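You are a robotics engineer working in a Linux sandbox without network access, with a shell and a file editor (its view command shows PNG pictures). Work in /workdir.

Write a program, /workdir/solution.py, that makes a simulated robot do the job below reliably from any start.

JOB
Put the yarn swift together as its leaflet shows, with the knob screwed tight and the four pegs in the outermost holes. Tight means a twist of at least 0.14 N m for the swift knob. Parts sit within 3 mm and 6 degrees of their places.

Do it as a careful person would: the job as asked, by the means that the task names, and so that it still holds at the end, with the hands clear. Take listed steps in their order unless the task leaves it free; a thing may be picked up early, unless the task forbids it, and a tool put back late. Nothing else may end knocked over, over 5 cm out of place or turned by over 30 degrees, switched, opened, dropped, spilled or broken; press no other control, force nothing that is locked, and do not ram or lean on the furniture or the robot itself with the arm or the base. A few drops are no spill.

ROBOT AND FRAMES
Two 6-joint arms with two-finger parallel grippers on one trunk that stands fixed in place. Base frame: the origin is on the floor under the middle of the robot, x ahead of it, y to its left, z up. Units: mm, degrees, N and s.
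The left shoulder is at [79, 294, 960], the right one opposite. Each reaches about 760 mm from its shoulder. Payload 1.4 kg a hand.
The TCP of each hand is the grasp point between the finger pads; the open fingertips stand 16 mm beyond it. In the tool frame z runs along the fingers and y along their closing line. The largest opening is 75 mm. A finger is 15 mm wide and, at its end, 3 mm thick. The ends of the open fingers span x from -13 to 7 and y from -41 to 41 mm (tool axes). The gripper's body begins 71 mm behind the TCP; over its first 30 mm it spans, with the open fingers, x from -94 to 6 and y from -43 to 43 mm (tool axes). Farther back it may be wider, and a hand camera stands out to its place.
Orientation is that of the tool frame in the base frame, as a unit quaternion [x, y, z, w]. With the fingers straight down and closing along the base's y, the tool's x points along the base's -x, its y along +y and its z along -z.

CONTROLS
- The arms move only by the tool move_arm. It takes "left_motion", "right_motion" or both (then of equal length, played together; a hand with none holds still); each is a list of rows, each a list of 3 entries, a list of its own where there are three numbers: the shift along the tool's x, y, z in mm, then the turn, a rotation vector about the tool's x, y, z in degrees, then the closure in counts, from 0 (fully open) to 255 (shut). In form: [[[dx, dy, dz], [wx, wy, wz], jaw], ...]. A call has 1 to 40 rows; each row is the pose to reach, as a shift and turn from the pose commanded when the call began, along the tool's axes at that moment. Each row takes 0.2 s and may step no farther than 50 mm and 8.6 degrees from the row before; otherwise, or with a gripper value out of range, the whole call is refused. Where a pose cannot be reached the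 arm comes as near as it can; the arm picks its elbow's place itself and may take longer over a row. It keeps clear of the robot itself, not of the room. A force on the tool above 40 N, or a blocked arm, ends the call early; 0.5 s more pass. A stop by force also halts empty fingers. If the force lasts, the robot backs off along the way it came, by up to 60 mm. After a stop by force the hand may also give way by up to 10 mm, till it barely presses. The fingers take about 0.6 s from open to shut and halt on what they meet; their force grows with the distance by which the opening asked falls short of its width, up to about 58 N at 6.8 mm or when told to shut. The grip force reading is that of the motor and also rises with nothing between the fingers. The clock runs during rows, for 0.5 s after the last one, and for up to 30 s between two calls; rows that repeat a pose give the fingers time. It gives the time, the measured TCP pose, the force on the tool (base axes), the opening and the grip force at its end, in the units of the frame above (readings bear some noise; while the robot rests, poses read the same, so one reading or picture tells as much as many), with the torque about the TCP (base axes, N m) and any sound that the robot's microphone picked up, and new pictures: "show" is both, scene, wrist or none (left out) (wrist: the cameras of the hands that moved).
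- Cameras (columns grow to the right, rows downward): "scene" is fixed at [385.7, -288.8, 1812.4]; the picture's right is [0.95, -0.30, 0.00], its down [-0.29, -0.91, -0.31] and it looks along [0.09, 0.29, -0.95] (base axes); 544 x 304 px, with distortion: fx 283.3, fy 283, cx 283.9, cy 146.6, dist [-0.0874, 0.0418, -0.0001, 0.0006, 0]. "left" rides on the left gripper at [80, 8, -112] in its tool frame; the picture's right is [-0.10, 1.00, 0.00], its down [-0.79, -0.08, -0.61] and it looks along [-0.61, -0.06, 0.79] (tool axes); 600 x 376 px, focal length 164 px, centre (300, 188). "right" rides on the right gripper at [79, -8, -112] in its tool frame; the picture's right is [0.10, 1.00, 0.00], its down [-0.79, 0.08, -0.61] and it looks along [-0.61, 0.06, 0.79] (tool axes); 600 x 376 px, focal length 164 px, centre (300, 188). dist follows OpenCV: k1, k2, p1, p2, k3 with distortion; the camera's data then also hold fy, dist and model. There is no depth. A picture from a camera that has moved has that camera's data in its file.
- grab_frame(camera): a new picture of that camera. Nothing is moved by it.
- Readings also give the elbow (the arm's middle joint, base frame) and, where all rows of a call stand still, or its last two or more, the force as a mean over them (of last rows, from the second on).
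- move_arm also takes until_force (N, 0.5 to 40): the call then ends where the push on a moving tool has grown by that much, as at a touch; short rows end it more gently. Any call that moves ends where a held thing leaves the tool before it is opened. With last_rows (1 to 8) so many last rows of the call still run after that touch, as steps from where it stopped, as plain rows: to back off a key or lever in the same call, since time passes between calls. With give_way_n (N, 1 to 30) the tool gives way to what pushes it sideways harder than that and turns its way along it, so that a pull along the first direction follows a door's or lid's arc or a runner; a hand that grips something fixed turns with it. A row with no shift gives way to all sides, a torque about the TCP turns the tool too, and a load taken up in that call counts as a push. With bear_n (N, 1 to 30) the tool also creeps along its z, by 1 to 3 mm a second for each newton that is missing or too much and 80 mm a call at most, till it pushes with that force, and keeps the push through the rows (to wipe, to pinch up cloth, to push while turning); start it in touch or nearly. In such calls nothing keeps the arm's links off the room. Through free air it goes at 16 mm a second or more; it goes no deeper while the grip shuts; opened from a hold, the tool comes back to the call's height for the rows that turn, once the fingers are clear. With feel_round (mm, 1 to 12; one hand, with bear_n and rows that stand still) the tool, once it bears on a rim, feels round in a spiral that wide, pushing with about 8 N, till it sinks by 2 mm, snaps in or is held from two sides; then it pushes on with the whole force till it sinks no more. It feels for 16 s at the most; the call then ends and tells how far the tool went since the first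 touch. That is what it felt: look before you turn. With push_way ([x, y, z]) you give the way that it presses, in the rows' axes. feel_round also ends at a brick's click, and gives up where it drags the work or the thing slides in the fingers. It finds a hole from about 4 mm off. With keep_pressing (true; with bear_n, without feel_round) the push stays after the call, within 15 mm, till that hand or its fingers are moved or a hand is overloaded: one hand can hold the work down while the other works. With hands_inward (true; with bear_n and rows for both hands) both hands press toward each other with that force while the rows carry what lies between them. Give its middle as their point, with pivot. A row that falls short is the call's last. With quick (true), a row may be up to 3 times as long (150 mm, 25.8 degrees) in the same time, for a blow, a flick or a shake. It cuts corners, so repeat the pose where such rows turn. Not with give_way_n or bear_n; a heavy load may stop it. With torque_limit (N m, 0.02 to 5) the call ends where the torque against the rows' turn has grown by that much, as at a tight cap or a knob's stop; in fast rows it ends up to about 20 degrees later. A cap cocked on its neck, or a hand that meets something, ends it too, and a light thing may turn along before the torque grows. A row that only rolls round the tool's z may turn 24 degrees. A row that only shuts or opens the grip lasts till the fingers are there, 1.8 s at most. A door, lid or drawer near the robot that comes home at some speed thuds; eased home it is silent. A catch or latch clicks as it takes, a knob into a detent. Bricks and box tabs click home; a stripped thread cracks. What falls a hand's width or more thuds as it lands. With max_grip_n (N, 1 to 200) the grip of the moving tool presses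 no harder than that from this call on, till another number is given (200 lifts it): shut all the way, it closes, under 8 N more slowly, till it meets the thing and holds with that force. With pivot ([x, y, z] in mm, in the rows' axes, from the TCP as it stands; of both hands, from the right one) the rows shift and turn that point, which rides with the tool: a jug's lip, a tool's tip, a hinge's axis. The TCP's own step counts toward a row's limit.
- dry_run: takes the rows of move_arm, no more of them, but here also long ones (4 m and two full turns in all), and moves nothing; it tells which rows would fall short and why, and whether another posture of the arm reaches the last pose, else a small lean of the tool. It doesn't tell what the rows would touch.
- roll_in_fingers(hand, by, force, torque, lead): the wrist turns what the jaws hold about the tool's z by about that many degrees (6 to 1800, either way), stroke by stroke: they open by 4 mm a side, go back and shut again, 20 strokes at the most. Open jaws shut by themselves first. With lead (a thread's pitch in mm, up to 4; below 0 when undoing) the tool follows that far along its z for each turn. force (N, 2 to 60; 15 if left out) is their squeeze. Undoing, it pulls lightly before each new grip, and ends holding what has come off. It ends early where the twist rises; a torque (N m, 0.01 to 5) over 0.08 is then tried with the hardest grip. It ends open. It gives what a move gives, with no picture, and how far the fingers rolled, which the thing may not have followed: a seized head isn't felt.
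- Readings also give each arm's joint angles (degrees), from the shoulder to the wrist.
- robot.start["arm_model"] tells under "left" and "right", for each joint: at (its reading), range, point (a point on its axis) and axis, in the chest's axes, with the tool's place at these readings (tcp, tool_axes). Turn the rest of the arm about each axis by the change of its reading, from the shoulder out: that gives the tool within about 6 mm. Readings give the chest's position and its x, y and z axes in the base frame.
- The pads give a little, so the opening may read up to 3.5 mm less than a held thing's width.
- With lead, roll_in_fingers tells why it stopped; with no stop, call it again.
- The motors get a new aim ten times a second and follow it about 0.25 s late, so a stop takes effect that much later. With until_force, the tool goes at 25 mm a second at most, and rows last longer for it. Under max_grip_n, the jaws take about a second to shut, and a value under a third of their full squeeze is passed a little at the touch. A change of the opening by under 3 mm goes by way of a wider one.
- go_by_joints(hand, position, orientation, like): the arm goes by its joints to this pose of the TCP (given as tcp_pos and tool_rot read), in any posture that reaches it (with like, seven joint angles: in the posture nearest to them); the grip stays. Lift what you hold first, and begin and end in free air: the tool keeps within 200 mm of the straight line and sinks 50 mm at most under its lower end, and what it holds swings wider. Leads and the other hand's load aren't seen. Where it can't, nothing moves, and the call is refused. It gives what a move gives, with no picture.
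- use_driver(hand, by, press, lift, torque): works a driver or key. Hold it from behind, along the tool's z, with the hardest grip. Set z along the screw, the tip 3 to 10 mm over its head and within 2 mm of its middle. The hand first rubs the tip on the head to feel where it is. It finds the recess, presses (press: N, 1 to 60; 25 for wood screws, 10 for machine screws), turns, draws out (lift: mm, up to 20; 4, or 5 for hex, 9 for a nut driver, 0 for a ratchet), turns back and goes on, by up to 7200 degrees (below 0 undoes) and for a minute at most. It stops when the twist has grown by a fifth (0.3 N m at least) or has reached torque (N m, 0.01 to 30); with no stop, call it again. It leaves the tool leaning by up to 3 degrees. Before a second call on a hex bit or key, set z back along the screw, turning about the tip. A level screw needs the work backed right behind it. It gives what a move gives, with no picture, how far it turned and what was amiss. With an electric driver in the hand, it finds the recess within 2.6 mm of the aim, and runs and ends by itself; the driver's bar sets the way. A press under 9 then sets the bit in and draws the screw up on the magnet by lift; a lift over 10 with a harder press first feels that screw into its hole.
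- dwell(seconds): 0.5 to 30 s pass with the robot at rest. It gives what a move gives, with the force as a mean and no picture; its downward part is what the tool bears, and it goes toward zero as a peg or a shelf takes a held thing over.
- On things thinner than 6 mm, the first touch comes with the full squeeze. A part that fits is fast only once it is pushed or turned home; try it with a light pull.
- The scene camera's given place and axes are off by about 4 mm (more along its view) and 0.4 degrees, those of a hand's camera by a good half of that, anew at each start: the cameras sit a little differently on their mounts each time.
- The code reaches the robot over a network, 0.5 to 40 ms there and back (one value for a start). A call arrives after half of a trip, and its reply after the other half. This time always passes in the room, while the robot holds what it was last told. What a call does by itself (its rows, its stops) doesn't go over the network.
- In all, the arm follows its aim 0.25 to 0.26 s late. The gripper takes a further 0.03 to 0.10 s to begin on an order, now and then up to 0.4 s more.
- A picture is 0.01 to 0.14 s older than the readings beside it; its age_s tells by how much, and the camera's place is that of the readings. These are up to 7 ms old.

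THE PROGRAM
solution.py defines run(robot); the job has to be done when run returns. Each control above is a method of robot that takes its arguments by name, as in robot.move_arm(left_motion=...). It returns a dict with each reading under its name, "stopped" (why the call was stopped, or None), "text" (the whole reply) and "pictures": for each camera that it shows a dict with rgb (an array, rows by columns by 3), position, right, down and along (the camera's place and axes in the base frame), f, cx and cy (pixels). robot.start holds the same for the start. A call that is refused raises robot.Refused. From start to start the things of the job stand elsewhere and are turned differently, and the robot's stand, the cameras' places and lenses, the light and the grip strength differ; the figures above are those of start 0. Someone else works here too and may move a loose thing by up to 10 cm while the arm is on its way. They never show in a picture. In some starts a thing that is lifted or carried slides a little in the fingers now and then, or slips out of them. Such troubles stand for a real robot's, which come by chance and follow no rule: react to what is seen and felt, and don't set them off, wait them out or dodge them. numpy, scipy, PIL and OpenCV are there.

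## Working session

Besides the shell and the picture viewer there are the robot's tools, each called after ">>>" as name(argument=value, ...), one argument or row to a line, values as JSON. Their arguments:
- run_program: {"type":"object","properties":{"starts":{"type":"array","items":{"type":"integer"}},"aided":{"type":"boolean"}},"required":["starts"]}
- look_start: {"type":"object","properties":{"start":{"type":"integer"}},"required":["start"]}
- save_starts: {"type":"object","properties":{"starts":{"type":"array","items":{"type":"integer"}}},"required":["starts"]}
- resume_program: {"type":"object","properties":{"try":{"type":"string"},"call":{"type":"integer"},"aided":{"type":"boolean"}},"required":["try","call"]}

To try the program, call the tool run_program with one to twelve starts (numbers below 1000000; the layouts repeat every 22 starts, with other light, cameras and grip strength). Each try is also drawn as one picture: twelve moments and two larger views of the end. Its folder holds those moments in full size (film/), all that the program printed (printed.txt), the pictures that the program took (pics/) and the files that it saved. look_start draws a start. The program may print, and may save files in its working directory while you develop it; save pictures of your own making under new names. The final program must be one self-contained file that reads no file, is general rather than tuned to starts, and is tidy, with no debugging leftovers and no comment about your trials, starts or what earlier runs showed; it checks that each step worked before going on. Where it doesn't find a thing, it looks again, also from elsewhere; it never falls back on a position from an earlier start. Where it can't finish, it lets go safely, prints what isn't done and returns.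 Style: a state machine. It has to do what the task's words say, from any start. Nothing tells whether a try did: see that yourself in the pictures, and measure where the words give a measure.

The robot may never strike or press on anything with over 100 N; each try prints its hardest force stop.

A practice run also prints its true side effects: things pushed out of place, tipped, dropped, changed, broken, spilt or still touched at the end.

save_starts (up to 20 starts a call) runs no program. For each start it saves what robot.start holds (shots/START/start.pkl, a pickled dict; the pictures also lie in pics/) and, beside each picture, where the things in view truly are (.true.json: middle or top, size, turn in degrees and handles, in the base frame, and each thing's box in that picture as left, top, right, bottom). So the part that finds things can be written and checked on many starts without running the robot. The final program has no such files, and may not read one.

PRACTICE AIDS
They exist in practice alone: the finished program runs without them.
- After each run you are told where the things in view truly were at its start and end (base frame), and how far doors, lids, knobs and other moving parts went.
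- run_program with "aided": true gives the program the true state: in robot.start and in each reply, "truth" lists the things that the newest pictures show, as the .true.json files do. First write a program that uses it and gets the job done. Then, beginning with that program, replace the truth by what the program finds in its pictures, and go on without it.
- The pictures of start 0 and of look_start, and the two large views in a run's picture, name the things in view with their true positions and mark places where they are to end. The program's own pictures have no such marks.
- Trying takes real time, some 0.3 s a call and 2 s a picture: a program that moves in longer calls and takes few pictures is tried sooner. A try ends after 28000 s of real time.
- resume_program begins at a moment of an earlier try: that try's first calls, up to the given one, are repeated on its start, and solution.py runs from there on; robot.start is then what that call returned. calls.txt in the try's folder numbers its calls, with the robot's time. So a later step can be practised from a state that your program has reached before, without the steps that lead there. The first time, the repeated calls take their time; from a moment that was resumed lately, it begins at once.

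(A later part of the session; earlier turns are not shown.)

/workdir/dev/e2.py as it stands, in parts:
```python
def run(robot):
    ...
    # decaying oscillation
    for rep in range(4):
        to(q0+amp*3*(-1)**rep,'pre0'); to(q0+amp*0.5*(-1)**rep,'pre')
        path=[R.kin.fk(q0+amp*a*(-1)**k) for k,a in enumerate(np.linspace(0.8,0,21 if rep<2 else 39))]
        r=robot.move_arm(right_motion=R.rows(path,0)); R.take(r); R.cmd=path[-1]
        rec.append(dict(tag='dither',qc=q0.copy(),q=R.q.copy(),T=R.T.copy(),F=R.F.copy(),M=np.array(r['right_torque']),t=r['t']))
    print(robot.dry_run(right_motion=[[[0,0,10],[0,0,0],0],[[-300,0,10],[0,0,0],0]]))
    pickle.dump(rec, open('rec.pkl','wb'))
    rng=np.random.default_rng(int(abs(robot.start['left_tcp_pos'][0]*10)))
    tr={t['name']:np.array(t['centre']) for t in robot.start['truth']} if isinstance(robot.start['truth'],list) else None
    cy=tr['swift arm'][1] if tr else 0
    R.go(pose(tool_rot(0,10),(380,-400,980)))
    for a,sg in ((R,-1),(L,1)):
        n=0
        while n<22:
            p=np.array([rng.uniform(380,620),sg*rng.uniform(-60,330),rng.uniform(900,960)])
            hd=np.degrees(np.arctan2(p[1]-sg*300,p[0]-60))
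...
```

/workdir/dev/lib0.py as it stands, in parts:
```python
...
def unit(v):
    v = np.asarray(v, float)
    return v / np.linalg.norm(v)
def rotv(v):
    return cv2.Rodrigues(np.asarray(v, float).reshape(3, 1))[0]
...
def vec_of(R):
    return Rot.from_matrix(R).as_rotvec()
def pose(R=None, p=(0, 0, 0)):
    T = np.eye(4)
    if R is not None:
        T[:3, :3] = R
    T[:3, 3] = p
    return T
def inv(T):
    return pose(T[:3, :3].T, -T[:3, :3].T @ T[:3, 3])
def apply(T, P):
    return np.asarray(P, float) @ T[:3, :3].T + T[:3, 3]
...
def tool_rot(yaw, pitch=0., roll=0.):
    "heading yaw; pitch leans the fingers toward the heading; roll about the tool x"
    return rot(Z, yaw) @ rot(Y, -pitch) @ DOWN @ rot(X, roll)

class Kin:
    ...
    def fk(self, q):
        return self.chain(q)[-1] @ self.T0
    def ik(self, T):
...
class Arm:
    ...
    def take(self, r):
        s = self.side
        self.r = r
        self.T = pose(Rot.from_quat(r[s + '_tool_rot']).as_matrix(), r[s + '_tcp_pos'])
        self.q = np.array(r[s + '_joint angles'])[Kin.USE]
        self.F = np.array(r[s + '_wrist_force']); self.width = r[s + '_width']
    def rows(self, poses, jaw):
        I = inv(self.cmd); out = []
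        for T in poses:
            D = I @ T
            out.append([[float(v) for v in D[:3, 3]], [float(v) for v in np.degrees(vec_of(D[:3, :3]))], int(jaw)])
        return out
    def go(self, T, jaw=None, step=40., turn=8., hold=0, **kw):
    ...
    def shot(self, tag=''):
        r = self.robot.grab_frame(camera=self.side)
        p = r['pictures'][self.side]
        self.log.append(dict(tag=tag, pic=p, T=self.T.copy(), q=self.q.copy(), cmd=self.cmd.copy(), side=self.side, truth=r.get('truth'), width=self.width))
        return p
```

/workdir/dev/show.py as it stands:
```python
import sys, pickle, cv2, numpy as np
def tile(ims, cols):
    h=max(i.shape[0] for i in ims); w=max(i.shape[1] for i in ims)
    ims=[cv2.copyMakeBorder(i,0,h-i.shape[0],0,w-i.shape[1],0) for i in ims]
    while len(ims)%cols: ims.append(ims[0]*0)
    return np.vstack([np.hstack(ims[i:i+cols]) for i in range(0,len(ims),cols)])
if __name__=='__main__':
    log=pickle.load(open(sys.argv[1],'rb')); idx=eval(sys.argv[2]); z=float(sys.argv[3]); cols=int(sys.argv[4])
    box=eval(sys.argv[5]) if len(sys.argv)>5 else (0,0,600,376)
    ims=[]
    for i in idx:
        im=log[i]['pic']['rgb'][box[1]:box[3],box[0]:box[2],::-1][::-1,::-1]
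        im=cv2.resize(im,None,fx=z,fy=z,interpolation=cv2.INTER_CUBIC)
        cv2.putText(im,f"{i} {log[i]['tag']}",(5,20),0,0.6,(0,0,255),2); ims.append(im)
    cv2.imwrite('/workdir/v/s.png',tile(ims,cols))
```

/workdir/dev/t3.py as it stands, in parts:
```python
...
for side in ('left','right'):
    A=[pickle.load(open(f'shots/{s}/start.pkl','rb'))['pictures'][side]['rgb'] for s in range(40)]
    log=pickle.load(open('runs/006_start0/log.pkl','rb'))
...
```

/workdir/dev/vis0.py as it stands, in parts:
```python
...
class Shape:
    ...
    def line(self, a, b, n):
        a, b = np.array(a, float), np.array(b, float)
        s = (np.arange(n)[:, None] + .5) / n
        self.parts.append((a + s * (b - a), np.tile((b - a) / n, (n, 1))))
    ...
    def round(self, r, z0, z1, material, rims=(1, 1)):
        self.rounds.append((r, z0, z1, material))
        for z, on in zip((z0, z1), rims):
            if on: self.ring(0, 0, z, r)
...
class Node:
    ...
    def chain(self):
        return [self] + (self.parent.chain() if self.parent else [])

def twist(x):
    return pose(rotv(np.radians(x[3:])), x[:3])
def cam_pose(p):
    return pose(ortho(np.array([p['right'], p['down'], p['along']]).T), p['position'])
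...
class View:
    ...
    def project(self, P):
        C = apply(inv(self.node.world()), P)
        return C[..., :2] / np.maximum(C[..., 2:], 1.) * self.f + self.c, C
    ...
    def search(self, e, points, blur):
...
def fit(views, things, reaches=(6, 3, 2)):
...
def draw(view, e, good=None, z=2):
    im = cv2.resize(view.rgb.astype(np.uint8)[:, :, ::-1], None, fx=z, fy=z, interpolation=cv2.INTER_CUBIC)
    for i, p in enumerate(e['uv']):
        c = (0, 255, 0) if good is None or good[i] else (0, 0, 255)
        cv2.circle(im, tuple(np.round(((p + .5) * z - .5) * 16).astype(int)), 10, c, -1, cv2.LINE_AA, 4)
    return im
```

```bash
cd /workdir; cat > dev/t7.py <<'E'
exec(open('/workdir/dev/vis0.py').read())
np.set_printoptions(linewidth=200,suppress=True,precision=2)
from scipy.optimize import least_squares
R=pickle.load(open('dev/cams.pkl','rb'))
for s in (0,1):
  st=pickle.load(open(f'runs/006_start{s}/start.pkl','rb'))
  for side in ('left','right'):
    k=Kin(st,side); D=[r for (a,i),r in R.items() if a==s and r['side']==side and r['q']>.72]
    for d in D:
        q=d['qq']=k.ik(d['read'])[0]; d['lag']=k.ik(d['cmd'])[0]-q
        ch=k.chain(q); pts=[apply(c,p) for c,p in zip(ch,k.pt)]; ax=[c[:3,:3]@a for c,a in zip(ch,k.ax)]
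        masses=[(2,1.5,pts[2]),(3,.8,pts[3]),(5,.9,apply(d['read'],[-44,0,-110]))]
        d['tau']=np.array([sum(np.cross(p-pts[j],-Z*m*9.8e-3)@ax[j] for l,m,p in masses if l>=j) for j in range(6)])
    def res(x,mode,raw=False):
        out=[]
        for d in D:
            dq=x[:6].copy()
            if 'g' in mode: dq+=x[18:24]*d['tau']
            if 'b' in mode: dq+=x[24:30]*np.tanh(d['lag']/.2)
            if 's' in mode: dq+=x[30:36]*(d['qq']-[0,45,60,45,90,0])/57
            T=d['read']@inv(k.fk(d['qq']))@k.fk(d['qq']+dq)@twist(x[6:12])
            if 'B' in mode: T=pose(None,k.pt[0])@twist(x[12:18])@pose(None,-k.pt[0])@T
            E=inv(T)@d['T']; e=np.r_[E[:3,3],np.degrees(vec_of(E[:3,:3]))]
            out.append(e if raw else e/np.maximum(d['spread'],[.4]*3+[.07]*3))
        return np.array(out) if raw else np.r_[np.ravel(out),x/np.r_[[4]*6,[5]*3,[1]*3,[5]*3,[1]*3,[.5]*6,[.3]*6,[1]*6]]
    print(s,side,len(D))
    for mode in ('','B','g','gb','gs','gbsB'):
        x=least_squares(res,np.zeros(36),args=(mode,)).x
        print(f'  {mode:5s}',res(x,mode,True).std(0),'dq',x[:6],'tool',x[6:12],*[f'{n}{x[a:a+6]}' for n,a in (('B',12),('g',18),('b',24),('s',30)) if n in mode and len(mode)>1])
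E
python3 dev/t7.py
```

```text
0 left 22
        [2.09 2.46 1.   0.28 0.28 0.15] dq [-1.37  1.36 -0.7   1.15 -2.34  0.89] tool [-3.04 -0.43 -2.76  0.31 -0.06 -0.04]
  B     [0.85 0.87 0.52 0.15 0.1  0.17] dq [-0.62  1.28  0.29  1.54 -2.53  1.6 ] tool [-2.03 -0.7  -2.26  0.37 -0.13 -0.08]
  g     [2.09 2.32 0.71 0.28 0.29 0.15] dq [-1.36  1.81 -3.36  1.32 -2.33  0.9 ] tool [-2.94 -0.38 -2.12  0.35 -0.08 -0.04]
  gb    [1.77 1.69 0.62 0.24 0.28 0.13] dq [-1.34  1.35 -4.72  1.52 -2.31  0.93] tool [-3.12  0.1  -0.93  0.3  -0.08 -0.06] g[-0.   -0.01  0.85  0.01  0.04 -0.  ] b[-0.25 -0.08  0.03 -0.01 -0.15 -0.04]
  gs    [1.66 1.77 0.94 0.25 0.26 0.23] dq [-1.1   0.5  -3.06  1.25 -2.34  0.93] tool [-2.67  0.05 -2.08  0.34 -0.07 -0.06] g[ 0.    0.1   0.4   0.42  0.06 -0.  ] s[-0.89 -0.54  0.45  0.45 -0.4  -0.06]
  gbsB  [0.58 0.33 0.24 0.05 0.07 0.05] dq [-0.63  0.59  0.4   1.57 -2.65  1.63] tool [-2.24 -0.46  0.91  0.31 -0.03 -0.09] B[ 8.22  5.43 -2.84  0.14 -1.31  0.04] g[ 0.    0.05 -0.05  0.54  0.16 -0.  ] b[-0.17 -0.05  0.   -0.04 -0.05 -0.05] s[-0.01  0.01  0.04  0.03 -0.56 -0.03]
0 right 22
        [6.17 5.84 3.98 0.54 0.63 0.29] dq [ 0.72 -3.79  5.95 -7.34  0.99  2.98] tool [ 4.34 -2.82 -6.73 -0.48 -0.39  0.27]
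  B     [1.42 1.38 1.41 0.3  0.54 0.24] dq [-0.13  0.53 -0.8  -4.96  0.42  2.4 ] tool [ 3.78 -2.12 -1.14 -0.34 -0.11  0.21]
  g     [5.51 4.32 2.3  0.67 0.65 0.29] dq [ 0.71 -8.29  7.96 -6.25  0.94  2.99] tool [ 4.11 -2.21  2.56 -0.43 -0.05  0.25]
  gb    [5.49 4.15 2.29 0.69 0.61 0.31] dq [ 0.69 -8.38  8.1  -6.24  0.92  2.99] tool [ 4.03 -2.29  2.94 -0.36 -0.05  0.26] g[ 0.    0.36 -0.42  0.19  1.    0.02] b[ 0.04  0.   -0.02 -0.09 -0.12 -0.11]
  gs    [3.38 3.14 2.57 0.6  0.68 0.39] dq [ 0.27 -9.46 13.67 -6.12  0.92  2.98] tool [ 4.35 -2.09  0.95 -0.37  0.02  0.25] g[-0.    0.37 -1.23 -1.43  0.08  0.02] s[ 1.43 -2.84 -2.74 -3.01 -0.8  -0.04]
  gbsB  [1.56 1.23 1.3  0.29 0.49 0.22] dq [-0.07 -0.82  0.66 -4.85  0.6   2.35] tool [ 4.03 -2.19 -0.3  -0.32 -0.05  0.21] B[-24.48  -1.29  -1.93   0.16  -0.61   0.01] g[-0.    0.13 -0.28  0.08  0.01  0.  ] b[-0.18 -0.01 -0.01  0.05 -0.04 -0.06] s[ 0.03 -0.79 -0.22 -0.27 -0.6  -0.02]
1 left 22
        [2.23 1.84 1.7  0.22 0.23 0.23] dq [-0.29  1.51 -1.92  2.74  1.35  3.05] tool [-0.86 -2.85 -1.71  0.1   0.02 -0.1 ]
  B     [0.93 0.74 0.78 0.15 0.16 0.18] dq [0.   1.09 0.01 2.54 1.   3.41] tool [-0.4  -2.26 -4.71  0.17 -0.08 -0.14]
  g     [2.09 1.59 1.56 0.24 0.25 0.22] dq [-0.27  1.84 -2.31  2.6   1.3   3.06] tool [-0.77 -2.55 -1.53  0.05 -0.02 -0.11]
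  gb    [2.01 1.37 1.44 0.2  0.28 0.13] dq [-0.28  1.49 -3.82  2.58  1.35  3.06] tool [-0.6  -2.61 -1.75  0.13 -0.02 -0.11] g[ 0.    0.02  0.4   0.84 -1.92  0.  ] b[-0.15 -0.11  0.1   0.08 -0.18 -0.13]
  gs    [1.69 1.17 1.45 0.23 0.22 0.28] dq [-0.12  4.25 -3.99  2.09  1.38  3.09] tool [-0.76 -2.49 -2.75  0.12 -0.09 -0.12] g[-0.   -0.22  0.32  1.67 -0.07 -0.  ] s[-0.44  2.06  0.96  1.48  0.4   0.1 ]
  gbsB  [0.54 0.3  0.67 0.08 0.1  0.06] dq [0.08 0.45 0.35 1.88 1.12 3.47] tool [-0.25 -2.24 -3.07  0.15 -0.15 -0.15] B[10.25  0.62 -1.77  0.01 -1.38 -0.  ] g[-0.    0.07  0.06  0.88  0.07  0.  ] b[-0.2  -0.08 -0.01 -0.02 -0.07 -0.11] s[-0.09 -0.35 -0.2   0.11 -0.64  0.04]
1 right 22
        [5.41 4.8  3.04 0.51 0.28 0.15] dq [-1.03  4.7  -6.62  7.71 -1.01 -1.12] tool [-3.62  1.66  5.94  0.12  0.18 -0.12]
  B     [1.09 1.38 0.85 0.2  0.15 0.15] dq [-0.07  0.58 -1.29  7.81 -1.44 -0.25] tool [-1.9   0.55  0.96 -0.08 -0.35 -0.03]
  g     [5.24 4.68 1.63 0.44 0.31 0.18] dq [-1.02  7.75 -8.77  7.9  -1.05 -1.15] tool [-2.87  1.56  4.06  0.06  0.02 -0.12]
  gb    [4.32 3.75 1.39 0.41 0.38 0.25] dq [-0.97  7.71 -9.28  8.08 -1.11 -1.18] tool [-2.89  1.08  3.53  0.03 -0.1  -0.11] g[-0.   -0.22  0.34  0.34  1.39  0.01] b[-0.47 -0.03  0.21 -0.04  0.16 -0.04]
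  gs    [2.66 2.73 1.6  0.36 0.34 0.45] dq [-0.42  4.78 -9.8   7.21 -1.1  -1.16] tool [-3.02  1.01  4.5   0.06 -0.13 -0.1 ] g[0.   0.11 0.23 2.69 0.49 0.01] s[-2.3  -0.22  2.61  2.71 -0.37  0.09]
  gbsB  [0.8  0.72 0.49 0.14 0.12 0.07] dq [-0.04  0.04 -0.03  8.11 -1.41 -0.29] tool [-2.03  0.4   3.22 -0.06 -0.25 -0.03] B[ 25.37  -2.84 -14.31  -0.3   -0.94  -0.  ] g[-0.    0.07 -0.31  0.08  0.08  0.  ] b[-0.21 -0.09  0.01 -0.01 -0.06 -0.09] s[-0.1  -0.18 -0.42 -0.76 -0.53  0.02]
```

```bash
cd /workdir; cat > dev/e3.py <<'E'
def run(robot):
    L, R = Arm(robot, 'left'), Arm(robot, 'right')
    rec=[]
    R.go(pose(tool_rot(20,20),(480,-100,900)))
    q0=R.kin.ik(R.cmd)[0]
    def to(q, tag, **kw):
        r=R.go(R.kin.fk(q), **kw)
        rec.append(dict(tag=tag,qc=q.copy(),q=R.q.copy(),T=R.T.copy(),F=R.F.copy(),M=np.array(r['right_torque']),t=r['t']))
    q=q0.copy()
    for j in (1,2,0,3):
        q[j]+=2; to(q,f'pre{j}')
        for k in range(30): q[j]+=.06; to(q,f'up{j}')
        for k in range(14): q[j]-=.15; to(q,f'dn{j}')
    T=R.kin.fk(q)
    for k in range(40):
        T=pose(None,(0,0,-1.))@T; to(R.kin.ik(T)[0],'z')
    for a,sg in ((R,-1),(L,1)):
        a.go(pose(tool_rot(0,65),(560,sg*330,1080)))
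        for jaw in (0,100,150,200,255):
            a.go(a.cmd,jaw=jaw,hold=4); a.shot(f'jaw{jaw}'); print(jaw,a.width,a.r[a.side+'_grip_force'])
    robot.grab_frame(camera='scene')
    L.go(pose(tool_rot(-90,40),(560,150,1050))); R.go(pose(tool_rot(0,0),(450,-70,1000)),jaw=0); L.shot('other')
    pickle.dump(rec, open('rec.pkl','wb'))
    pickle.dump(L.log+R.log, open('log.pkl','wb'))
    pickle.dump(robot.start, open('start.pkl','wb'))
E
cat dev/lib0.py dev/e3.py > solution.py
```

```text
(no output)
```

>>> run_program(
  starts=[0],
)

```text
start 0: the program ran to its end; ended at 187 s after 247 calls; force stops 0; side effects: none; picture: runs/007_start0/film.png
truly, at the start (base frame, mm): cross foot middle [373.0, -214.0, 759.0], turned 83.0 degrees; nylon spacer middle [526.0, -386.0, 757.0], turned -2.0 degrees; wooden washer middle [543.0, -237.0, 755.0], turned 76.0 degrees; swift arm middle [587.0, 53.0, 758.0], turned -90.0 degrees; swift arm middle [648.0, -7.0, 758.0], turned -90.0 degrees; skein peg middle [472.0, 353.0, 816.0], turned -90.0 degrees; skein peg middle [472.0, 303.0, 816.0], turned -90.0 degrees; skein peg middle [472.0, 253.0, 816.0], turned -90.0 degrees; skein peg middle [472.0, 203.0, 816.0], turned -90.0 degrees; swift knob middle [565.0, -291.0, 759.0], turned -40.0 degrees; swift base middle [472.0, 23.0, 790.0], turned -45.0 degrees; blue parts board middle [522.0, 23.0, 754.0], turned -90.0 degrees
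truly, at the end (base frame, mm): cross foot middle [373.0, -214.0, 759.0], turned 83.0 degrees; nylon spacer middle [526.0, -386.0, 757.0], turned -2.0 degrees; wooden washer middle [543.0, -237.0, 755.0], turned 76.0 degrees; swift arm middle [587.0, 53.0, 758.0], turned -90.0 degrees; swift arm middle [648.0, -7.0, 758.0], turned -90.0 degrees; skein peg middle [472.0, 353.0, 816.0], turned -90.0 degrees; skein peg middle [472.0, 303.0, 816.0], turned -90.0 degrees; skein peg middle [472.0, 253.0, 816.0], turned -90.0 degrees; skein peg middle [472.0, 203.0, 816.0], turned -90.0 degrees; swift knob middle [565.0, -291.0, 759.0], turned -40.0 degrees; swift base middle [472.0, 23.0, 790.0], turned -45.0 degrees; blue parts board middle [522.0, 23.0, 754.0], turned -90.0 degrees; yarn swift leaflet middle [857.0, 79.0, 873.0], turned -78.0 degrees
0 74.9 0.0
100 46.0 0.1
150 31.2 0.1
200 16.0 0.1
255 0.0 44.9
0 74.9 0.0
100 46.0 0.1
150 31.2 0.0
200 16.0 0.1
255 0.0 44.7
```

```bash
cd /workdir; cat > dev/t2.py <<'E'
exec(open('dev/lib0.py').read())
import glob
np.set_printoptions(linewidth=220,suppress=True,precision=2)
f=sorted(glob.glob('runs/*_start0'))[-1]; print(f)
rec=pickle.load(open(f+'/rec.pkl','rb'))
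k=Kin(pickle.load(open(f+'/start.pkl','rb')),'right')
for j in (1,2,0,3):
    A=[r for r in rec if r['tag'] in (f'pre{j}',f'up{j}',f'dn{j}')]
    Q=np.array([k.ik(r['T'])[0] for r in A]); C=np.array([r['qc'] for r in A])
    print('joint',j); print(' lag',' '.join(f'{v*100:.0f}' for v in (C-Q)[:,j]))
    for o in (1,2,3):
        if o!=j: print('  other',o,' '.join(f'{v*100:.0f}' for v in (C-Q)[:,o]))
A=[r for r in rec if r['tag']=='z']
D=np.array([r['T'][:3,3]-k.fk(r['qc'])[:3,3] for r in A])
for a in range(3): print('xyz'[a],' '.join(f'{v:.1f}' for v in D[:,a]))
print('Fz',' '.join(f"{r['F'][2]:.1f}" for r in A)); print('Fx',' '.join(f"{r['F'][0]:.1f}" for r in A))
E
python3 dev/t2.py; python3 dev/show.py $(ls -d runs/*_start0 | tail -1)/log.pkl "[0,2,4,5,6,10]" 1.6 3 "(130,120,470,376)"
```

```text
runs/007_start0
joint 1
 lag 80 86 100 91 96 100 19 36 44 50 59 54 60 40 57 64 60 77 82 85 89 68 85 80 46 60 68 56 32 38 56 39 25 9 -2 -26 -43 -47 -64 -83 -83 -110 -128 -122 -139
  other 2 -100 -99 -113 -98 -118 -113 21 1 -3 -4 -10 -4 -4 8 -10 -13 2 -16 -15 -14 -21 3 -17 3 17 5 -0 6 10 10 -12 -3 -10 -0 13 24 27 10 14 24 9 26 30 4 5
  other 3 -3 -5 12 2 22 19 -54 -34 -33 -31 -28 -34 -34 -45 -27 -24 -29 -11 -12 -9 2 -18 1 -18 -26 -14 -10 -18 -17 -17 4 -2 3 -8 -1 -14 -16 2 0 -17 -3 -22 -24 -4 -3
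joint 2
 lag -14 -5 1 9 13 24 25 1 17 -7 -16 -13 -8 -10 -8 -2 23 8 5 9 4 8 20 -16 -25 -2 0 -12 -1 3 -42 -49 -62 -18 -28 -43 -74 -61 -45 -50 -58 -46 -53 -79 -25
  other 1 -79 -78 -78 -77 -78 -80 -76 -59 -67 -66 -58 -56 -54 -72 -68 -67 -80 -66 -57 -58 -65 -62 -65 -57 -45 -56 -54 -57 -57 -56 -46 -48 -49 -56 -58 -58 -46 -52 -52 -54 -58 -52 -54 -47 -55
  other 3 20 16 16 14 16 13 15 38 26 29 47 48 47 26 26 25 9 26 27 29 26 25 20 32 47 30 31 35 30 31 39 32 31 -9 -1 -1 17 9 -0 -8 -11 -6 -12 2 -22
joint 0
 lag -6 -8 -8 -17 -17 -11 -10 -4 -5 -1 -6 -7 -1 -0 -12 -11 -8 -10 -19 -17 -21 -16 -10 -16 -19 -22 -26 -14 -10 -5 1 -14 -26 -37 -40 -57 -66 -69 -60 -64 -51 -60 -56 -65 -73
  other 1 -35 -44 -45 -49 -50 -47 -48 -50 -48 -50 -48 -49 -43 -45 -49 -51 -50 -48 -46 -41 -34 -34 -39 -36 -34 -32 -33 -31 -37 -38 -38 -38 -38 -32 -31 -30 -30 -34 -36 -32 -32 -35 -38 -36 -37
  other 2 -61 -44 -40 -39 -34 -39 -30 -25 -25 -22 -28 -23 -34 -29 -18 -14 -21 -18 -21 -28 -37 -34 -23 3 -0 -7 -2 -6 5 7 7 7 6 -7 -3 -6 -7 -3 3 -4 -3 -0 2 1 3
  other 3 28 11 8 11 6 8 0 -3 -5 -6 -3 -7 3 -1 -9 -11 -5 -10 1 7 9 6 1 3 4 9 6 11 -5 -6 -6 -6 -5 9 4 7 7 8 5 3 4 5 5 4 3
joint 3
 lag 48 44 48 55 63 71 -14 -30 -4 2 8 16 23 29 21 23 46 20 30 36 39 45 64 74 76 68 74 84 89 94 100 75 72 57 37 17 -1 -37 35 19 3 -16 28 23 8
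  other 1 -45 -45 -45 -43 -43 -40 -40 -55 -42 -42 -38 -38 -37 -37 -45 -47 -36 -40 -38 -38 -37 -37 -24 -32 -33 -37 -37 -29 -31 -30 -29 -39 -30 -29 -31 -34 -35 -51 -35 -37 -39 -41 -35 -31 -31
  other 2 20 16 18 14 13 7 18 41 19 19 3 2 -0 -0 12 17 -0 11 6 6 -8 -8 -78 -78 -73 -63 -63 -78 -75 -74 -76 -66 -76 -78 -71 -52 -47 -7 -38 -35 -31 -26 -36 -45 -45
x -4.1 -4.3 -4.0 -4.1 -3.6 -3.1 -2.6 -3.4 -3.4 -2.6 -2.3 -2.2 -2.3 -3.2 -3.5 -3.3 -2.8 -2.5 -2.4 -3.4 -2.8 -2.2 -2.4 -3.3 -3.3 -2.8 -2.6 -2.8 -3.2 -2.3 -2.7 -2.2 -2.7 -1.9 -3.4 -3.4 -2.8 -2.7 -2.8 -2.9
y 2.9 3.4 3.6 3.1 3.5 3.4 3.9 3.9 4.0 4.0 3.9 4.4 4.4 3.8 3.3 2.9 2.9 3.5 3.7 3.5 4.1 3.9 4.2 3.4 3.2 3.5 3.6 3.4 3.3 2.8 3.8 3.0 3.5 3.0 2.8 3.6 3.2 3.4 3.7 2.9
z -3.4 -2.5 -1.8 -2.4 -1.5 -0.5 0.4 0.1 1.1 2.2 2.5 2.2 2.5 1.4 1.3 2.2 3.1 3.7 4.1 4.0 3.3 3.8 4.5 3.3 4.1 3.7 4.3 2.7 2.7 3.3 3.5 2.4 2.0 2.8 1.9 2.5 2.9 3.1 2.0 2.1
Fz 0.5 -0.1 1.1 0.9 0.6 0.7 1.4 0.9 -0.1 1.8 1.2 0.6 0.9 2.7 0.5 0.6 1.7 0.7 0.5 0.8 1.2 1.0 1.6 1.7 0.6 1.3 1.7 1.5 0.5 0.3 0.9 0.3 1.0 0.7 1.1 1.1 1.5 0.9 1.6 2.1
Fx 1.7 0.5 2.1 2.2 0.8 1.3 2.2 1.8 -0.6 1.3 1.6 -0.4 1.5 1.4 0.7 0.4 1.7 -0.3 0.0 -0.2 0.3 0.6 -0.7 0.6 0.0 0.1 0.4 2.8 0.1 2.2 -0.1 -1.1 -3.0 2.5 0.8 -0.7 0.4 0.1 0.0 0.9
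```

View /workdir/v/s.png

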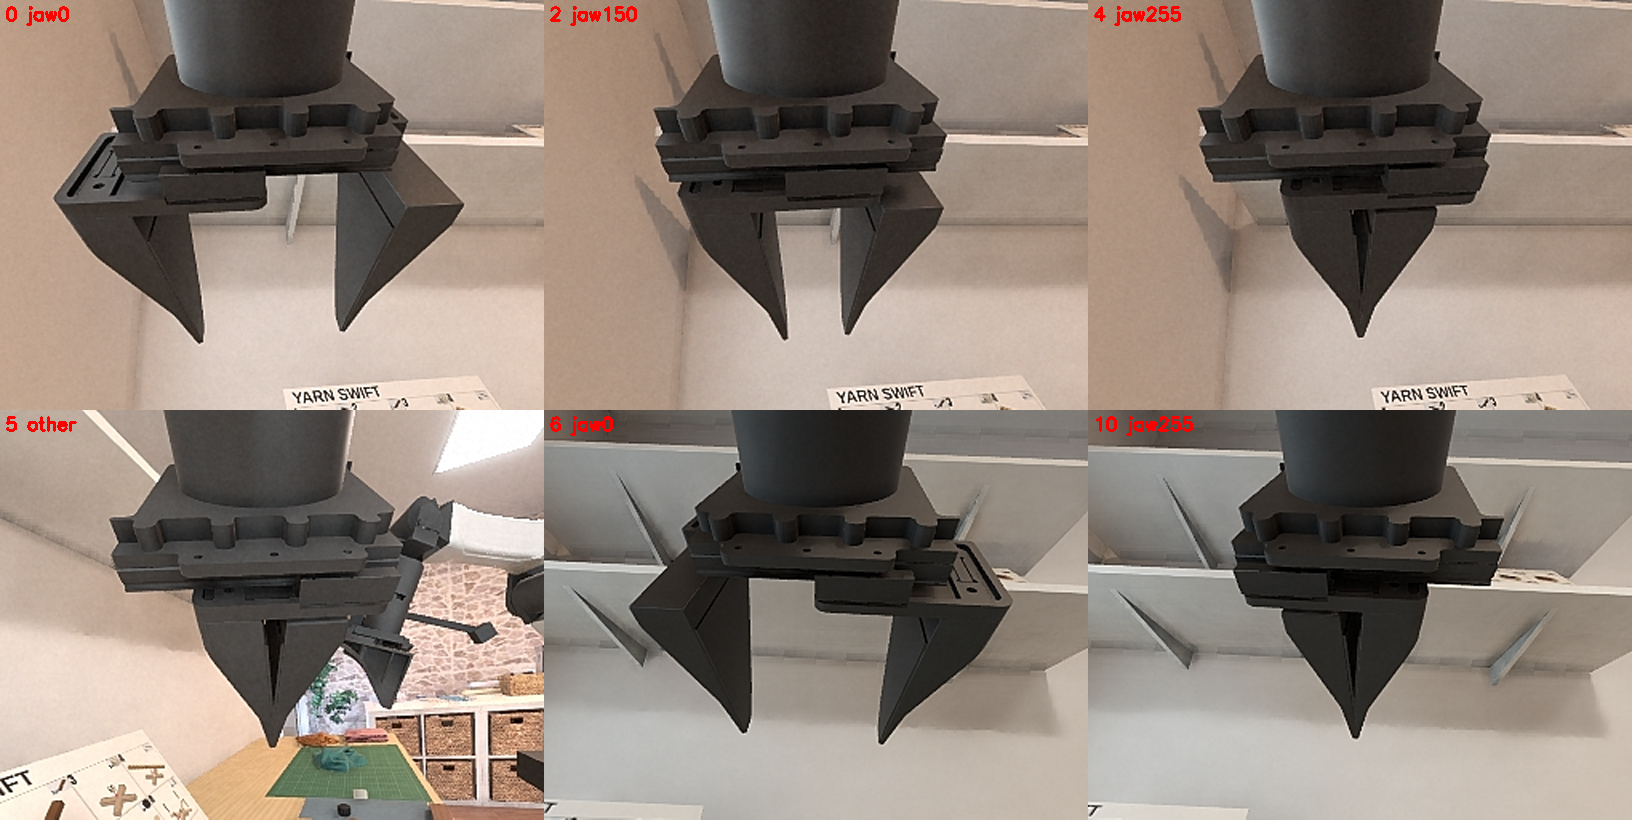

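```bash
cd /workdir; cat > dev/t8.py <<'E'
exec(open('/workdir/dev/vis0.py').read())
from show import tile
np.set_printoptions(linewidth=220,suppress=True,precision=2)
ims=[]
for side in ('left','right'):
    M=[];I=[]
    for s in range(40):
        d=pickle.load(open(f'shots/{s}/start.pkl','rb'))
        T=pose(Rot.from_quat(d[side+'_tool_rot']).as_matrix(),d[side+'_tcp_pos'])
        m=inv(T)@cam_pose(d['pictures'][side]); M.append(np.r_[m[:3,3],np.degrees(vec_of(m[:3,:3]))]); I.append(d['pictures'][side]['rgb'].max(2).astype(np.float32))
    M=np.array(M); print(side,M.mean(0),M.std(0))
    ref=np.median(I,0); S=[]
    for im in I:
        row=[]
        for box in ((235,155,285,215),(320,155,370,215),(230,270,390,340)):
            def ed(a): 
                a=cv2.GaussianBlur(np.log(a+10),(0,0),1); return np.minimum(np.hypot(cv2.Sobel(a,-1,1,0),cv2.Sobel(a,-1,0,1)),1.)
            r=cv2.matchTemplate(ed(im)[box[1]-8:box[3]+8,box[0]-8:box[2]+8],ed(ref)[box[1]:box[3],box[0]:box[2]],cv2.TM_CCOEFF_NORMED)
            r=cv2.resize(r,None,fx=5,fy=5,interpolation=cv2.INTER_CUBIC); row+=list((np.array(cv2.minMaxLoc(r)[3])-42)/5)
        S.append(row)
    S=np.array(S); print(np.median(abs(S),0)*1.48); print(np.corrcoef(S.T,M.T)[:6,6:])
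    ims.append(cv2.resize(ref[140:330,160:450].astype(np.uint8),None,fx=3,fy=3,interpolation=cv2.INTER_CUBIC))
l=pickle.load(open('runs/007_start0/log.pkl','rb'))
ims=[]
for i in (6,10):
    im=cv2.resize(l[i]['pic']['rgb'][150:330,160:440,::-1],None,fx=5,fy=5,interpolation=cv2.INTER_CUBIC); im=(255*(im/255.)**.6).astype(np.uint8)
    for x in range(160,440,20): cv2.line(im,((x-160)*5+2,0),((x-160)*5+2,900),(255,100,0),1); cv2.putText(im,str(x),((x-160)*5,12),0,.45,(0,0,255))
    for y in range(160,330,20): cv2.line(im,(0,(y-150)*5+2),(1400,(y-150)*5+2),(255,100,0),1); cv2.putText(im,str(y),(0,(y-150)*5),0,.45,(0,0,255))
    ims.append(im if i==6 else im[:700])
cv2.imwrite('v/s.png',np.vstack(ims))
E
python3 dev/t8.py
```

```text
left [  79.56    7.84 -111.79  -28.44  -31.37   91.79] [0.56 0.51 0.21 0.07 0.08 0.07]
[2.07 2.22 2.07 2.07 2.81 4.29]
[[-0.26  0.14 -0.17  0.06 -0.14  0.08]
 [-0.1  -0.05 -0.   -0.19 -0.05 -0.14]
 [ 0.04 -0.07 -0.34 -0.07  0.2   0.11]
 [ 0.09 -0.16 -0.1  -0.03 -0.12 -0.14]
 [-0.08  0.19 -0.06  0.15  0.02  0.24]
 [ 0.12 -0.19 -0.1   0.15  0.34  0.17]]
right [  79.49   -7.8  -111.35  -30.58  -27.72   81.09] [0.24 0.34 0.2  0.08 0.06 0.07]
[2.37 2.07 1.78 1.92 3.4  6.81]
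[[ 0.1  -0.01  0.22  0.2  -0.32  0.03]
 [-0.12  0.14  0.13  0.07 -0.13  0.11]
 [ 0.09 -0.14 -0.01  0.03  0.14  0.16]
 [-0.05  0.07  0.1  -0.11  0.04  0.12]
 [-0.02 -0.02  0.19  0.16  0.09  0.22]
 [-0.06 -0.12 -0.39  0.03  0.48  0.17]]
```

View /workdir/v/s.png

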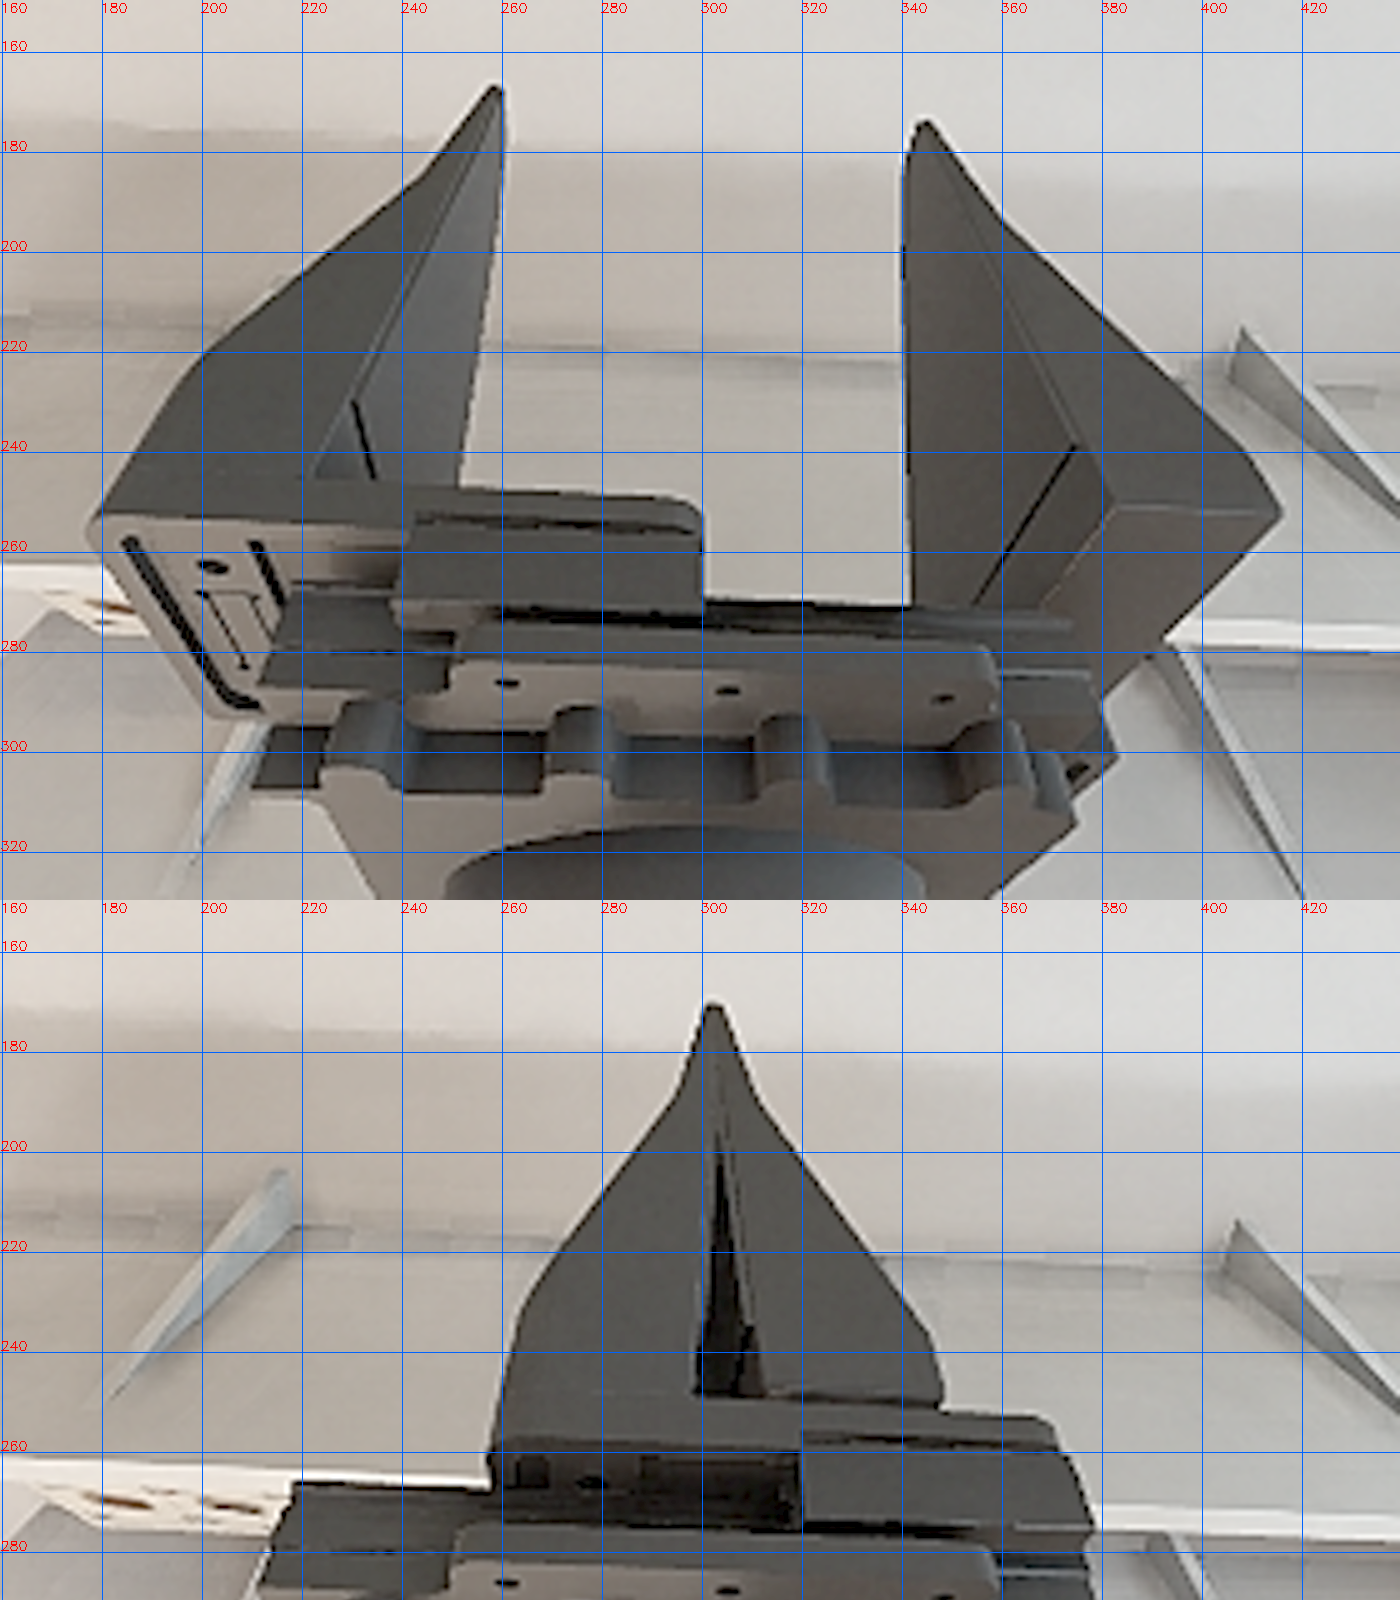

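```bash
cd /workdir; cat > dev/t9.py <<'E'
exec(open('/workdir/dev/vis0.py').read())
from show import tile
from scipy.optimize import least_squares
from scipy.sparse import lil_matrix
np.set_printoptions(linewidth=220,suppress=True,precision=2)
l=pickle.load(open('runs/007_start0/log.pkl','rb'))
M={'left':pose(rotv(np.radians([-28.44,-31.37,91.79])),[79.56,7.84,-111.79]),'right':pose(rotv(np.radians([-30.58,-27.72,81.09])),[79.49,-7.8,-111.35])}
def ray(uv): return M['right'][:3,:3]@np.r_[(np.array(uv)-[299.5,187.5])/163.5,1]
def tri(a,b,sg):
    o=M['right'][:3,3]; rs=[(o-sg*Y*37.45,unit(ray(a))),(o,unit(ray(b)))]
    A=sum(np.eye(3)-np.outer(r,r) for o,r in rs); return np.linalg.solve(A,sum((np.eye(3)-np.outer(r,r))@o for o,r in rs))
for a,b,sg in (((258.5,166.5),(301,170),-1),((244,185),(295.5,189),-1),((199,222),(264.5,230),-1),((179,252),(259.5,258),-1),((344.5,173.5),(303,170.3),1),((359.5,193),(310.5,189.5),1),((408,240),(344.5,235.5),1),((416,252),(348.5,248),1),((299.5,250),(369,254),-1),((383,251),(312,248),1)): print(sg,tri(a,b,sg))
o=M['right'][:3,3]
for uv,y in (((260.5,170),-37.45),((260.3,185),-37.45),((251.5,246),-38.5),((340.5,181),37.45),((340.2,195),37.45),((341.5,270),38.5)):
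    r=ray(uv); print(o+r*(y-o[1])/r[1])
E
python3 dev/t9.py
```

```text
-1 [ 3.17  1.04 13.26]
-1 [  4.78  -3.43 -16.56]
-1 [  0.92 -20.37 -50.53]
-1 [  3.4  -19.59 -69.67]
1 [ 3.81  2.75 12.29]
1 [  5.07   7.74 -16.  ]
1 [  4.36  25.07 -55.14]
1 [  4.14  25.63 -62.62]
-1 [  1.68  37.28 -63.82]
1 [  5.45   5.86 -64.3 ]
[ -8.01 -37.45  25.28]
[-22.78 -37.45  20.47]
[-58.39 -38.5  -25.63]
[-2.27 37.45  9.04]
[-10.84  37.45  -0.44]
[-48.7   38.5  -48.42]
```

```bash
cd /workdir; cat > dev/t9.py <<'E'
exec(open('/workdir/dev/vis0.py').read())
from show import tile
np.set_printoptions(linewidth=220,suppress=True,precision=2)
l=pickle.load(open('runs/007_start0/log.pkl','rb'))
M={'left':pose(rotv(np.radians([-28.44,-31.37,91.79])),[79.56,7.84,-111.79]),'right':pose(rotv(np.radians([-30.58,-27.72,81.09])),[79.49,-7.8,-111.35])}
F=np.array([[5,22.7,-66],[5,22.7,-52],[5,5.5,-15],[5,1.3,15],[-2,0,15],[-12,0,3],[-50,0,-40.]])
NS=[3,14,10,3,5,12]
def pts(F,width):
    P=[];T=[];S=[]
    for sg in (-1,1):
        G=(F+[0,width/2,0])*[1,sg,1]
        for i,(a,b,n) in enumerate(zip(G,G[1:],NS)):
            if i>=3 and width<25: continue
            s=(np.arange(n)[:,None]+.5)/n; P.append(a+s*(b-a)); T.append(np.tile((b-a)*sg,(n,1)))
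    return np.vstack(P),np.vstack(T)
class FV(View):
    def edges(self,things):
        Q,T=pts(F,self.width); uv=self.project(Q)[0]; d=self.project(Q+T*.001)[0]-uv; d/=np.linalg.norm(d,axis=1)[:,None]
        n=np.c_[-d[:,1],d[:,0]]
        return dict(Q=Q,uv=uv,n=n,owner=np.zeros(len(Q),int),expect=np.tile([.6,0,0],(len(Q),1)),weight=np.ones(len(Q)))
groups=[]
for side in ('left','right'):
    groups.append((side,[(x['pic'],x['width']) for x in l if x['side']==side and x['tag'][:3]=='jaw']))
    for s in range(1,40): groups.append((side,[(pickle.load(open(f'shots/{s}/start.pkl','rb'))['pictures'][side],74.9)]))
dummy=Node('f',np.eye(4))
V=[]
for side,pics in groups:
    mount=Node('m',pose(None,M[side][:3,3]),None,None,(2.2,2.2,2.2,.25,.25,.25)); cam=Node('c',pose(M[side][:3,:3]),mount)
    vs=[]
    for p,w in pics: v=FV(p,cam); v.width=w; vs.append(v)
    V.append((side,mount,vs))
F0=F.copy()
for it in range(7):
    A=np.eye(F.size)/9; b=-(F-F0).ravel()/9; X_=[]; rs=[]
    for side,mount,vs in V:
        T0=pose(None,M[side][:3,3]); mount.T=T0.copy()
        e=vs[0].edges(0); a=np.arange(-6,6.1,1.5); C=np.stack(np.meshgrid(a,a,a),-1).reshape(-1,3)
        sc=vs[0].search(e,e['Q'][None]-C[:,None],1.5)-(C**2).sum(1)*.0005; mount.T=pose(None,C[sc.argmax()])@T0
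        out=fit(vs,[dummy],(3,2))
        Jf=[];Jc=[]
        for v,e in zip(vs,out['es']):
            u0=v.project(pts(F,v.width)[0])[0]; J=[];K=[]
            for k in range(F.size):
                G=F.copy(); G.flat[k]+=.01; J.append(((v.project(pts(G,v.width)[0])[0]-u0)*e['n']).sum(1)/.01)
            T1=mount.T.copy()
            for k in range(6):
                mount.T=T1@twist(np.eye(6)[k]*.01); K.append(((v.project(e['Q'])[0]-u0)*e['n']).sum(1)/.01)
            mount.T=T1; Jf.append(np.array(J).T); Jc.append(np.array(K).T)
        w=np.sqrt(out['w'])/.4; D=inv(T0)@mount.T; x=np.r_[D[:3,3],np.degrees(vec_of(D[:3,:3]))]; X_.append(x)
        if out['good'].mean()<.5: continue
        Jf=np.vstack([np.vstack(Jf)*w[:,None],np.zeros((6,F.size))]); Jc=np.vstack([np.vstack(Jc)*w[:,None],np.diag(1/mount.sigma)]); r=np.r_[out['res']*w,-x/mount.sigma]
        Q=np.linalg.qr(Jc)[0]; Jf-=Q@(Q.T@Jf); r-=Q@(Q.T@r); A+=Jf.T@Jf; b+=Jf.T@r; rs.append(np.sqrt((out['w']*out['res']**2).sum()/out['w'].sum()))
    F+=np.linalg.solve(A,b).reshape(F.shape); X_=np.array(X_)
    print(len(rs),np.mean(rs),X_.mean(0),X_.std(0))
print(F.round(2).tolist()); print(X_[0],X_[40]); print(out['spread'])
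ims=[]
for g in (0,40,5,50):
    side,mount,vs=V[g]
    for v in vs[::2][:2 if g in(0,40) else 1]: ims.append(draw(v,v.edges(0),None,2)[300:560,340:860])
cv2.imwrite('v/s.png',tile(ims,3))
E
python3 dev/t9.py
```

```text
80 0.3039498447353658 [-2.98 -0.02 -0.76 -0.   -0.06  0.01] [2.03 1.47 2.28 0.06 0.04 0.04]
80 0.20104500460313401 [-0.12 -0.03  0.28  0.01 -0.03  0.01] [2.05 1.47 2.28 0.09 0.04 0.06]
80 0.1636114559390856 [-0.11 -0.03  0.07  0.02 -0.    0.01] [2.07 1.48 2.31 0.09 0.05 0.06]
80 0.1551063955105114 [-0.13 -0.04  0.02  0.02  0.01  0.01] [2.08 1.48 2.32 0.1  0.05 0.06]
80 0.15005287162852196 [-0.11 -0.04 -0.01  0.02  0.01  0.  ] [2.05 1.47 2.28 0.1  0.05 0.06]
80 0.14694937597120988 [-0.08 -0.05 -0.03  0.02  0.    0.  ] [2.05 1.47 2.3  0.1  0.05 0.06]
80 0.14506724208725702 [-0.07 -0.04 -0.05  0.03 -0.    0.  ] [2.05 1.47 2.31 0.1  0.05 0.06]
[[11.0, 20.57, -61.85], [7.42, 23.96, -54.83], [6.63, 7.24, -12.75], [6.93, 1.6, 16.42], [-1.26, -0.07, 15.44], [-14.67, -0.02, 3.84], [-50.98, 2.07, -39.08]]
[-2.22 -0.    1.17  0.28  0.01 -0.14] [ 4.22 -2.67 -0.81 -0.18 -0.01  0.07]
{'m': array([0.32, 0.58, 0.51, 0.16, 0.19, 0.21])}
```

View /workdir/v/s.png

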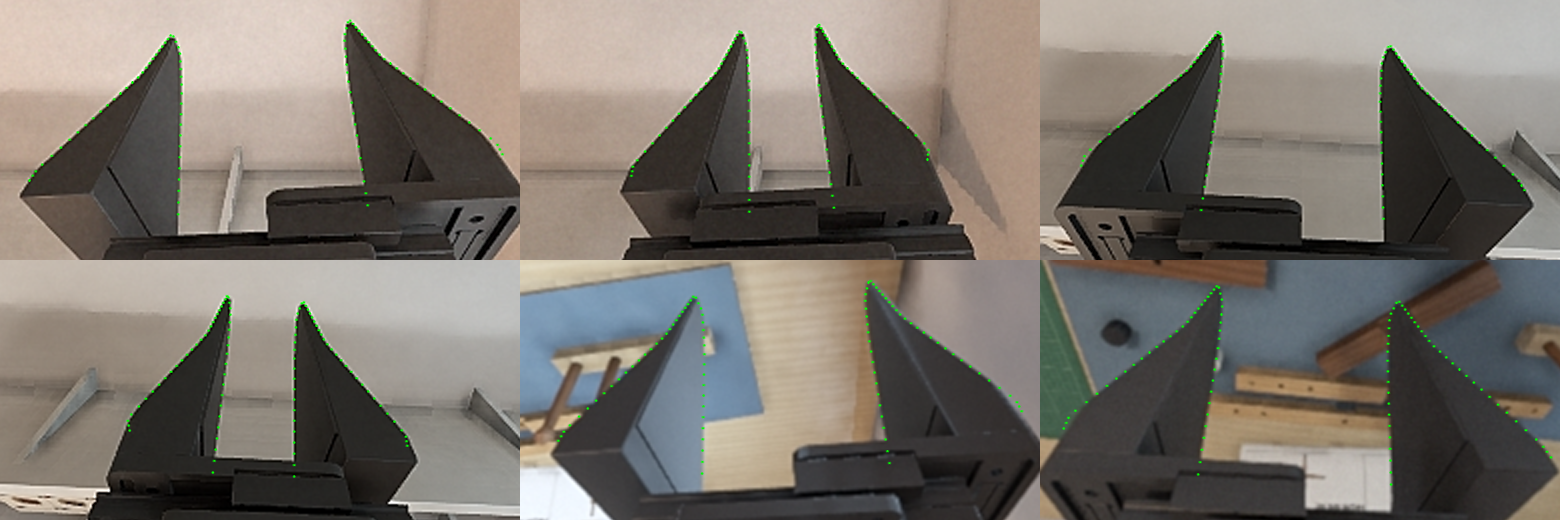

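```bash
cd /workdir; cat > dev/e4.py <<'E'
def run(robot):
    import os
    print('can read dev:', os.path.exists('/workdir/dev/lib0.py'), os.getcwd())
    R = Arm(robot, 'right'); k=R.kin
    T=pose(tool_rot(30,20),(480,-60,880))
    r=robot.go_by_joints(hand='right',position=list(T[:3,3]),orientation=list(Rot.from_matrix(T[:3,:3]).as_quat())); R.take(r); R.cmd=T.copy(); print(r['text'][:200], R.T[:3,3]-T[:3,3])
    rng=np.random.default_rng(1); rec=[]
    db=np.array([.25,.7,.35,.45,.42,.4]); mid=np.array([0,-.12,0,0,0,0])
    for trial in range(48):
        mode='ABCD'[trial%4]
        G=pose(tool_rot(30+rng.normal()*2,20+rng.normal()),np.array([480,-60,880])+rng.normal(size=3)*(12 if trial%8<4 else 2.5))
        qg=k.ik(G)[0]; errs=[]
        for it in range(7):
            q=k.ik(R.T)[0]; qc=k.ik(R.cmd)[0]; d=qg-q; lag=qc-q
            if mode=='A': new=qc+d*(1 if it else 1)
            elif mode=='B':
                want=mid+np.sign(d)*db*.8
                new=qg+np.where((abs(d)>.06)&((want-lag)*d>0),want,lag) if it else qg+mid+db*np.sign(d)
            elif mode=='C':
                want=mid+np.sign(d)*db*.8
                new=qg+lag+np.clip(abs(d)/.3,0,1)*np.where((want-lag)*d>0,want-lag,0)*(.6 if it else 1)
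            if mode=='D':
                new=qg+mid if it==0 else qc+d*.8
                path=[k.fk(q+(new-q)*.5)]+[k.fk(new+db*a*(-1)**i) for i,a in enumerate((1.3,1.15,1.0,.85,.7,.5,.3,0))]
                r=robot.move_arm(right_motion=R.rows(path,0)); R.take(r); R.cmd=path[-1]
            else: R.go(k.fk(new))
            errs.append(R.T[:3,3]-G[:3,3]); rec.append((mode,trial,it,qg,k.ik(R.cmd)[0],k.ik(R.T)[0],errs[-1]))
    for mode in 'ABCD':
        E=np.array([r[-1] for r in rec if r[0]==mode]).reshape(-1,7,3)
        print(mode,'xy',np.sqrt((E[...,:2]**2).sum(2).mean(0)).round(2),'z',np.sqrt((E[...,2]**2).mean(0)).round(2),'best',np.linalg.norm(E,axis=2).min(1).round(1))
    pickle.dump(rec, open('rec.pkl','wb'))
E
cat dev/lib0.py dev/e4.py > solution.py
```

```text
(no output)
```

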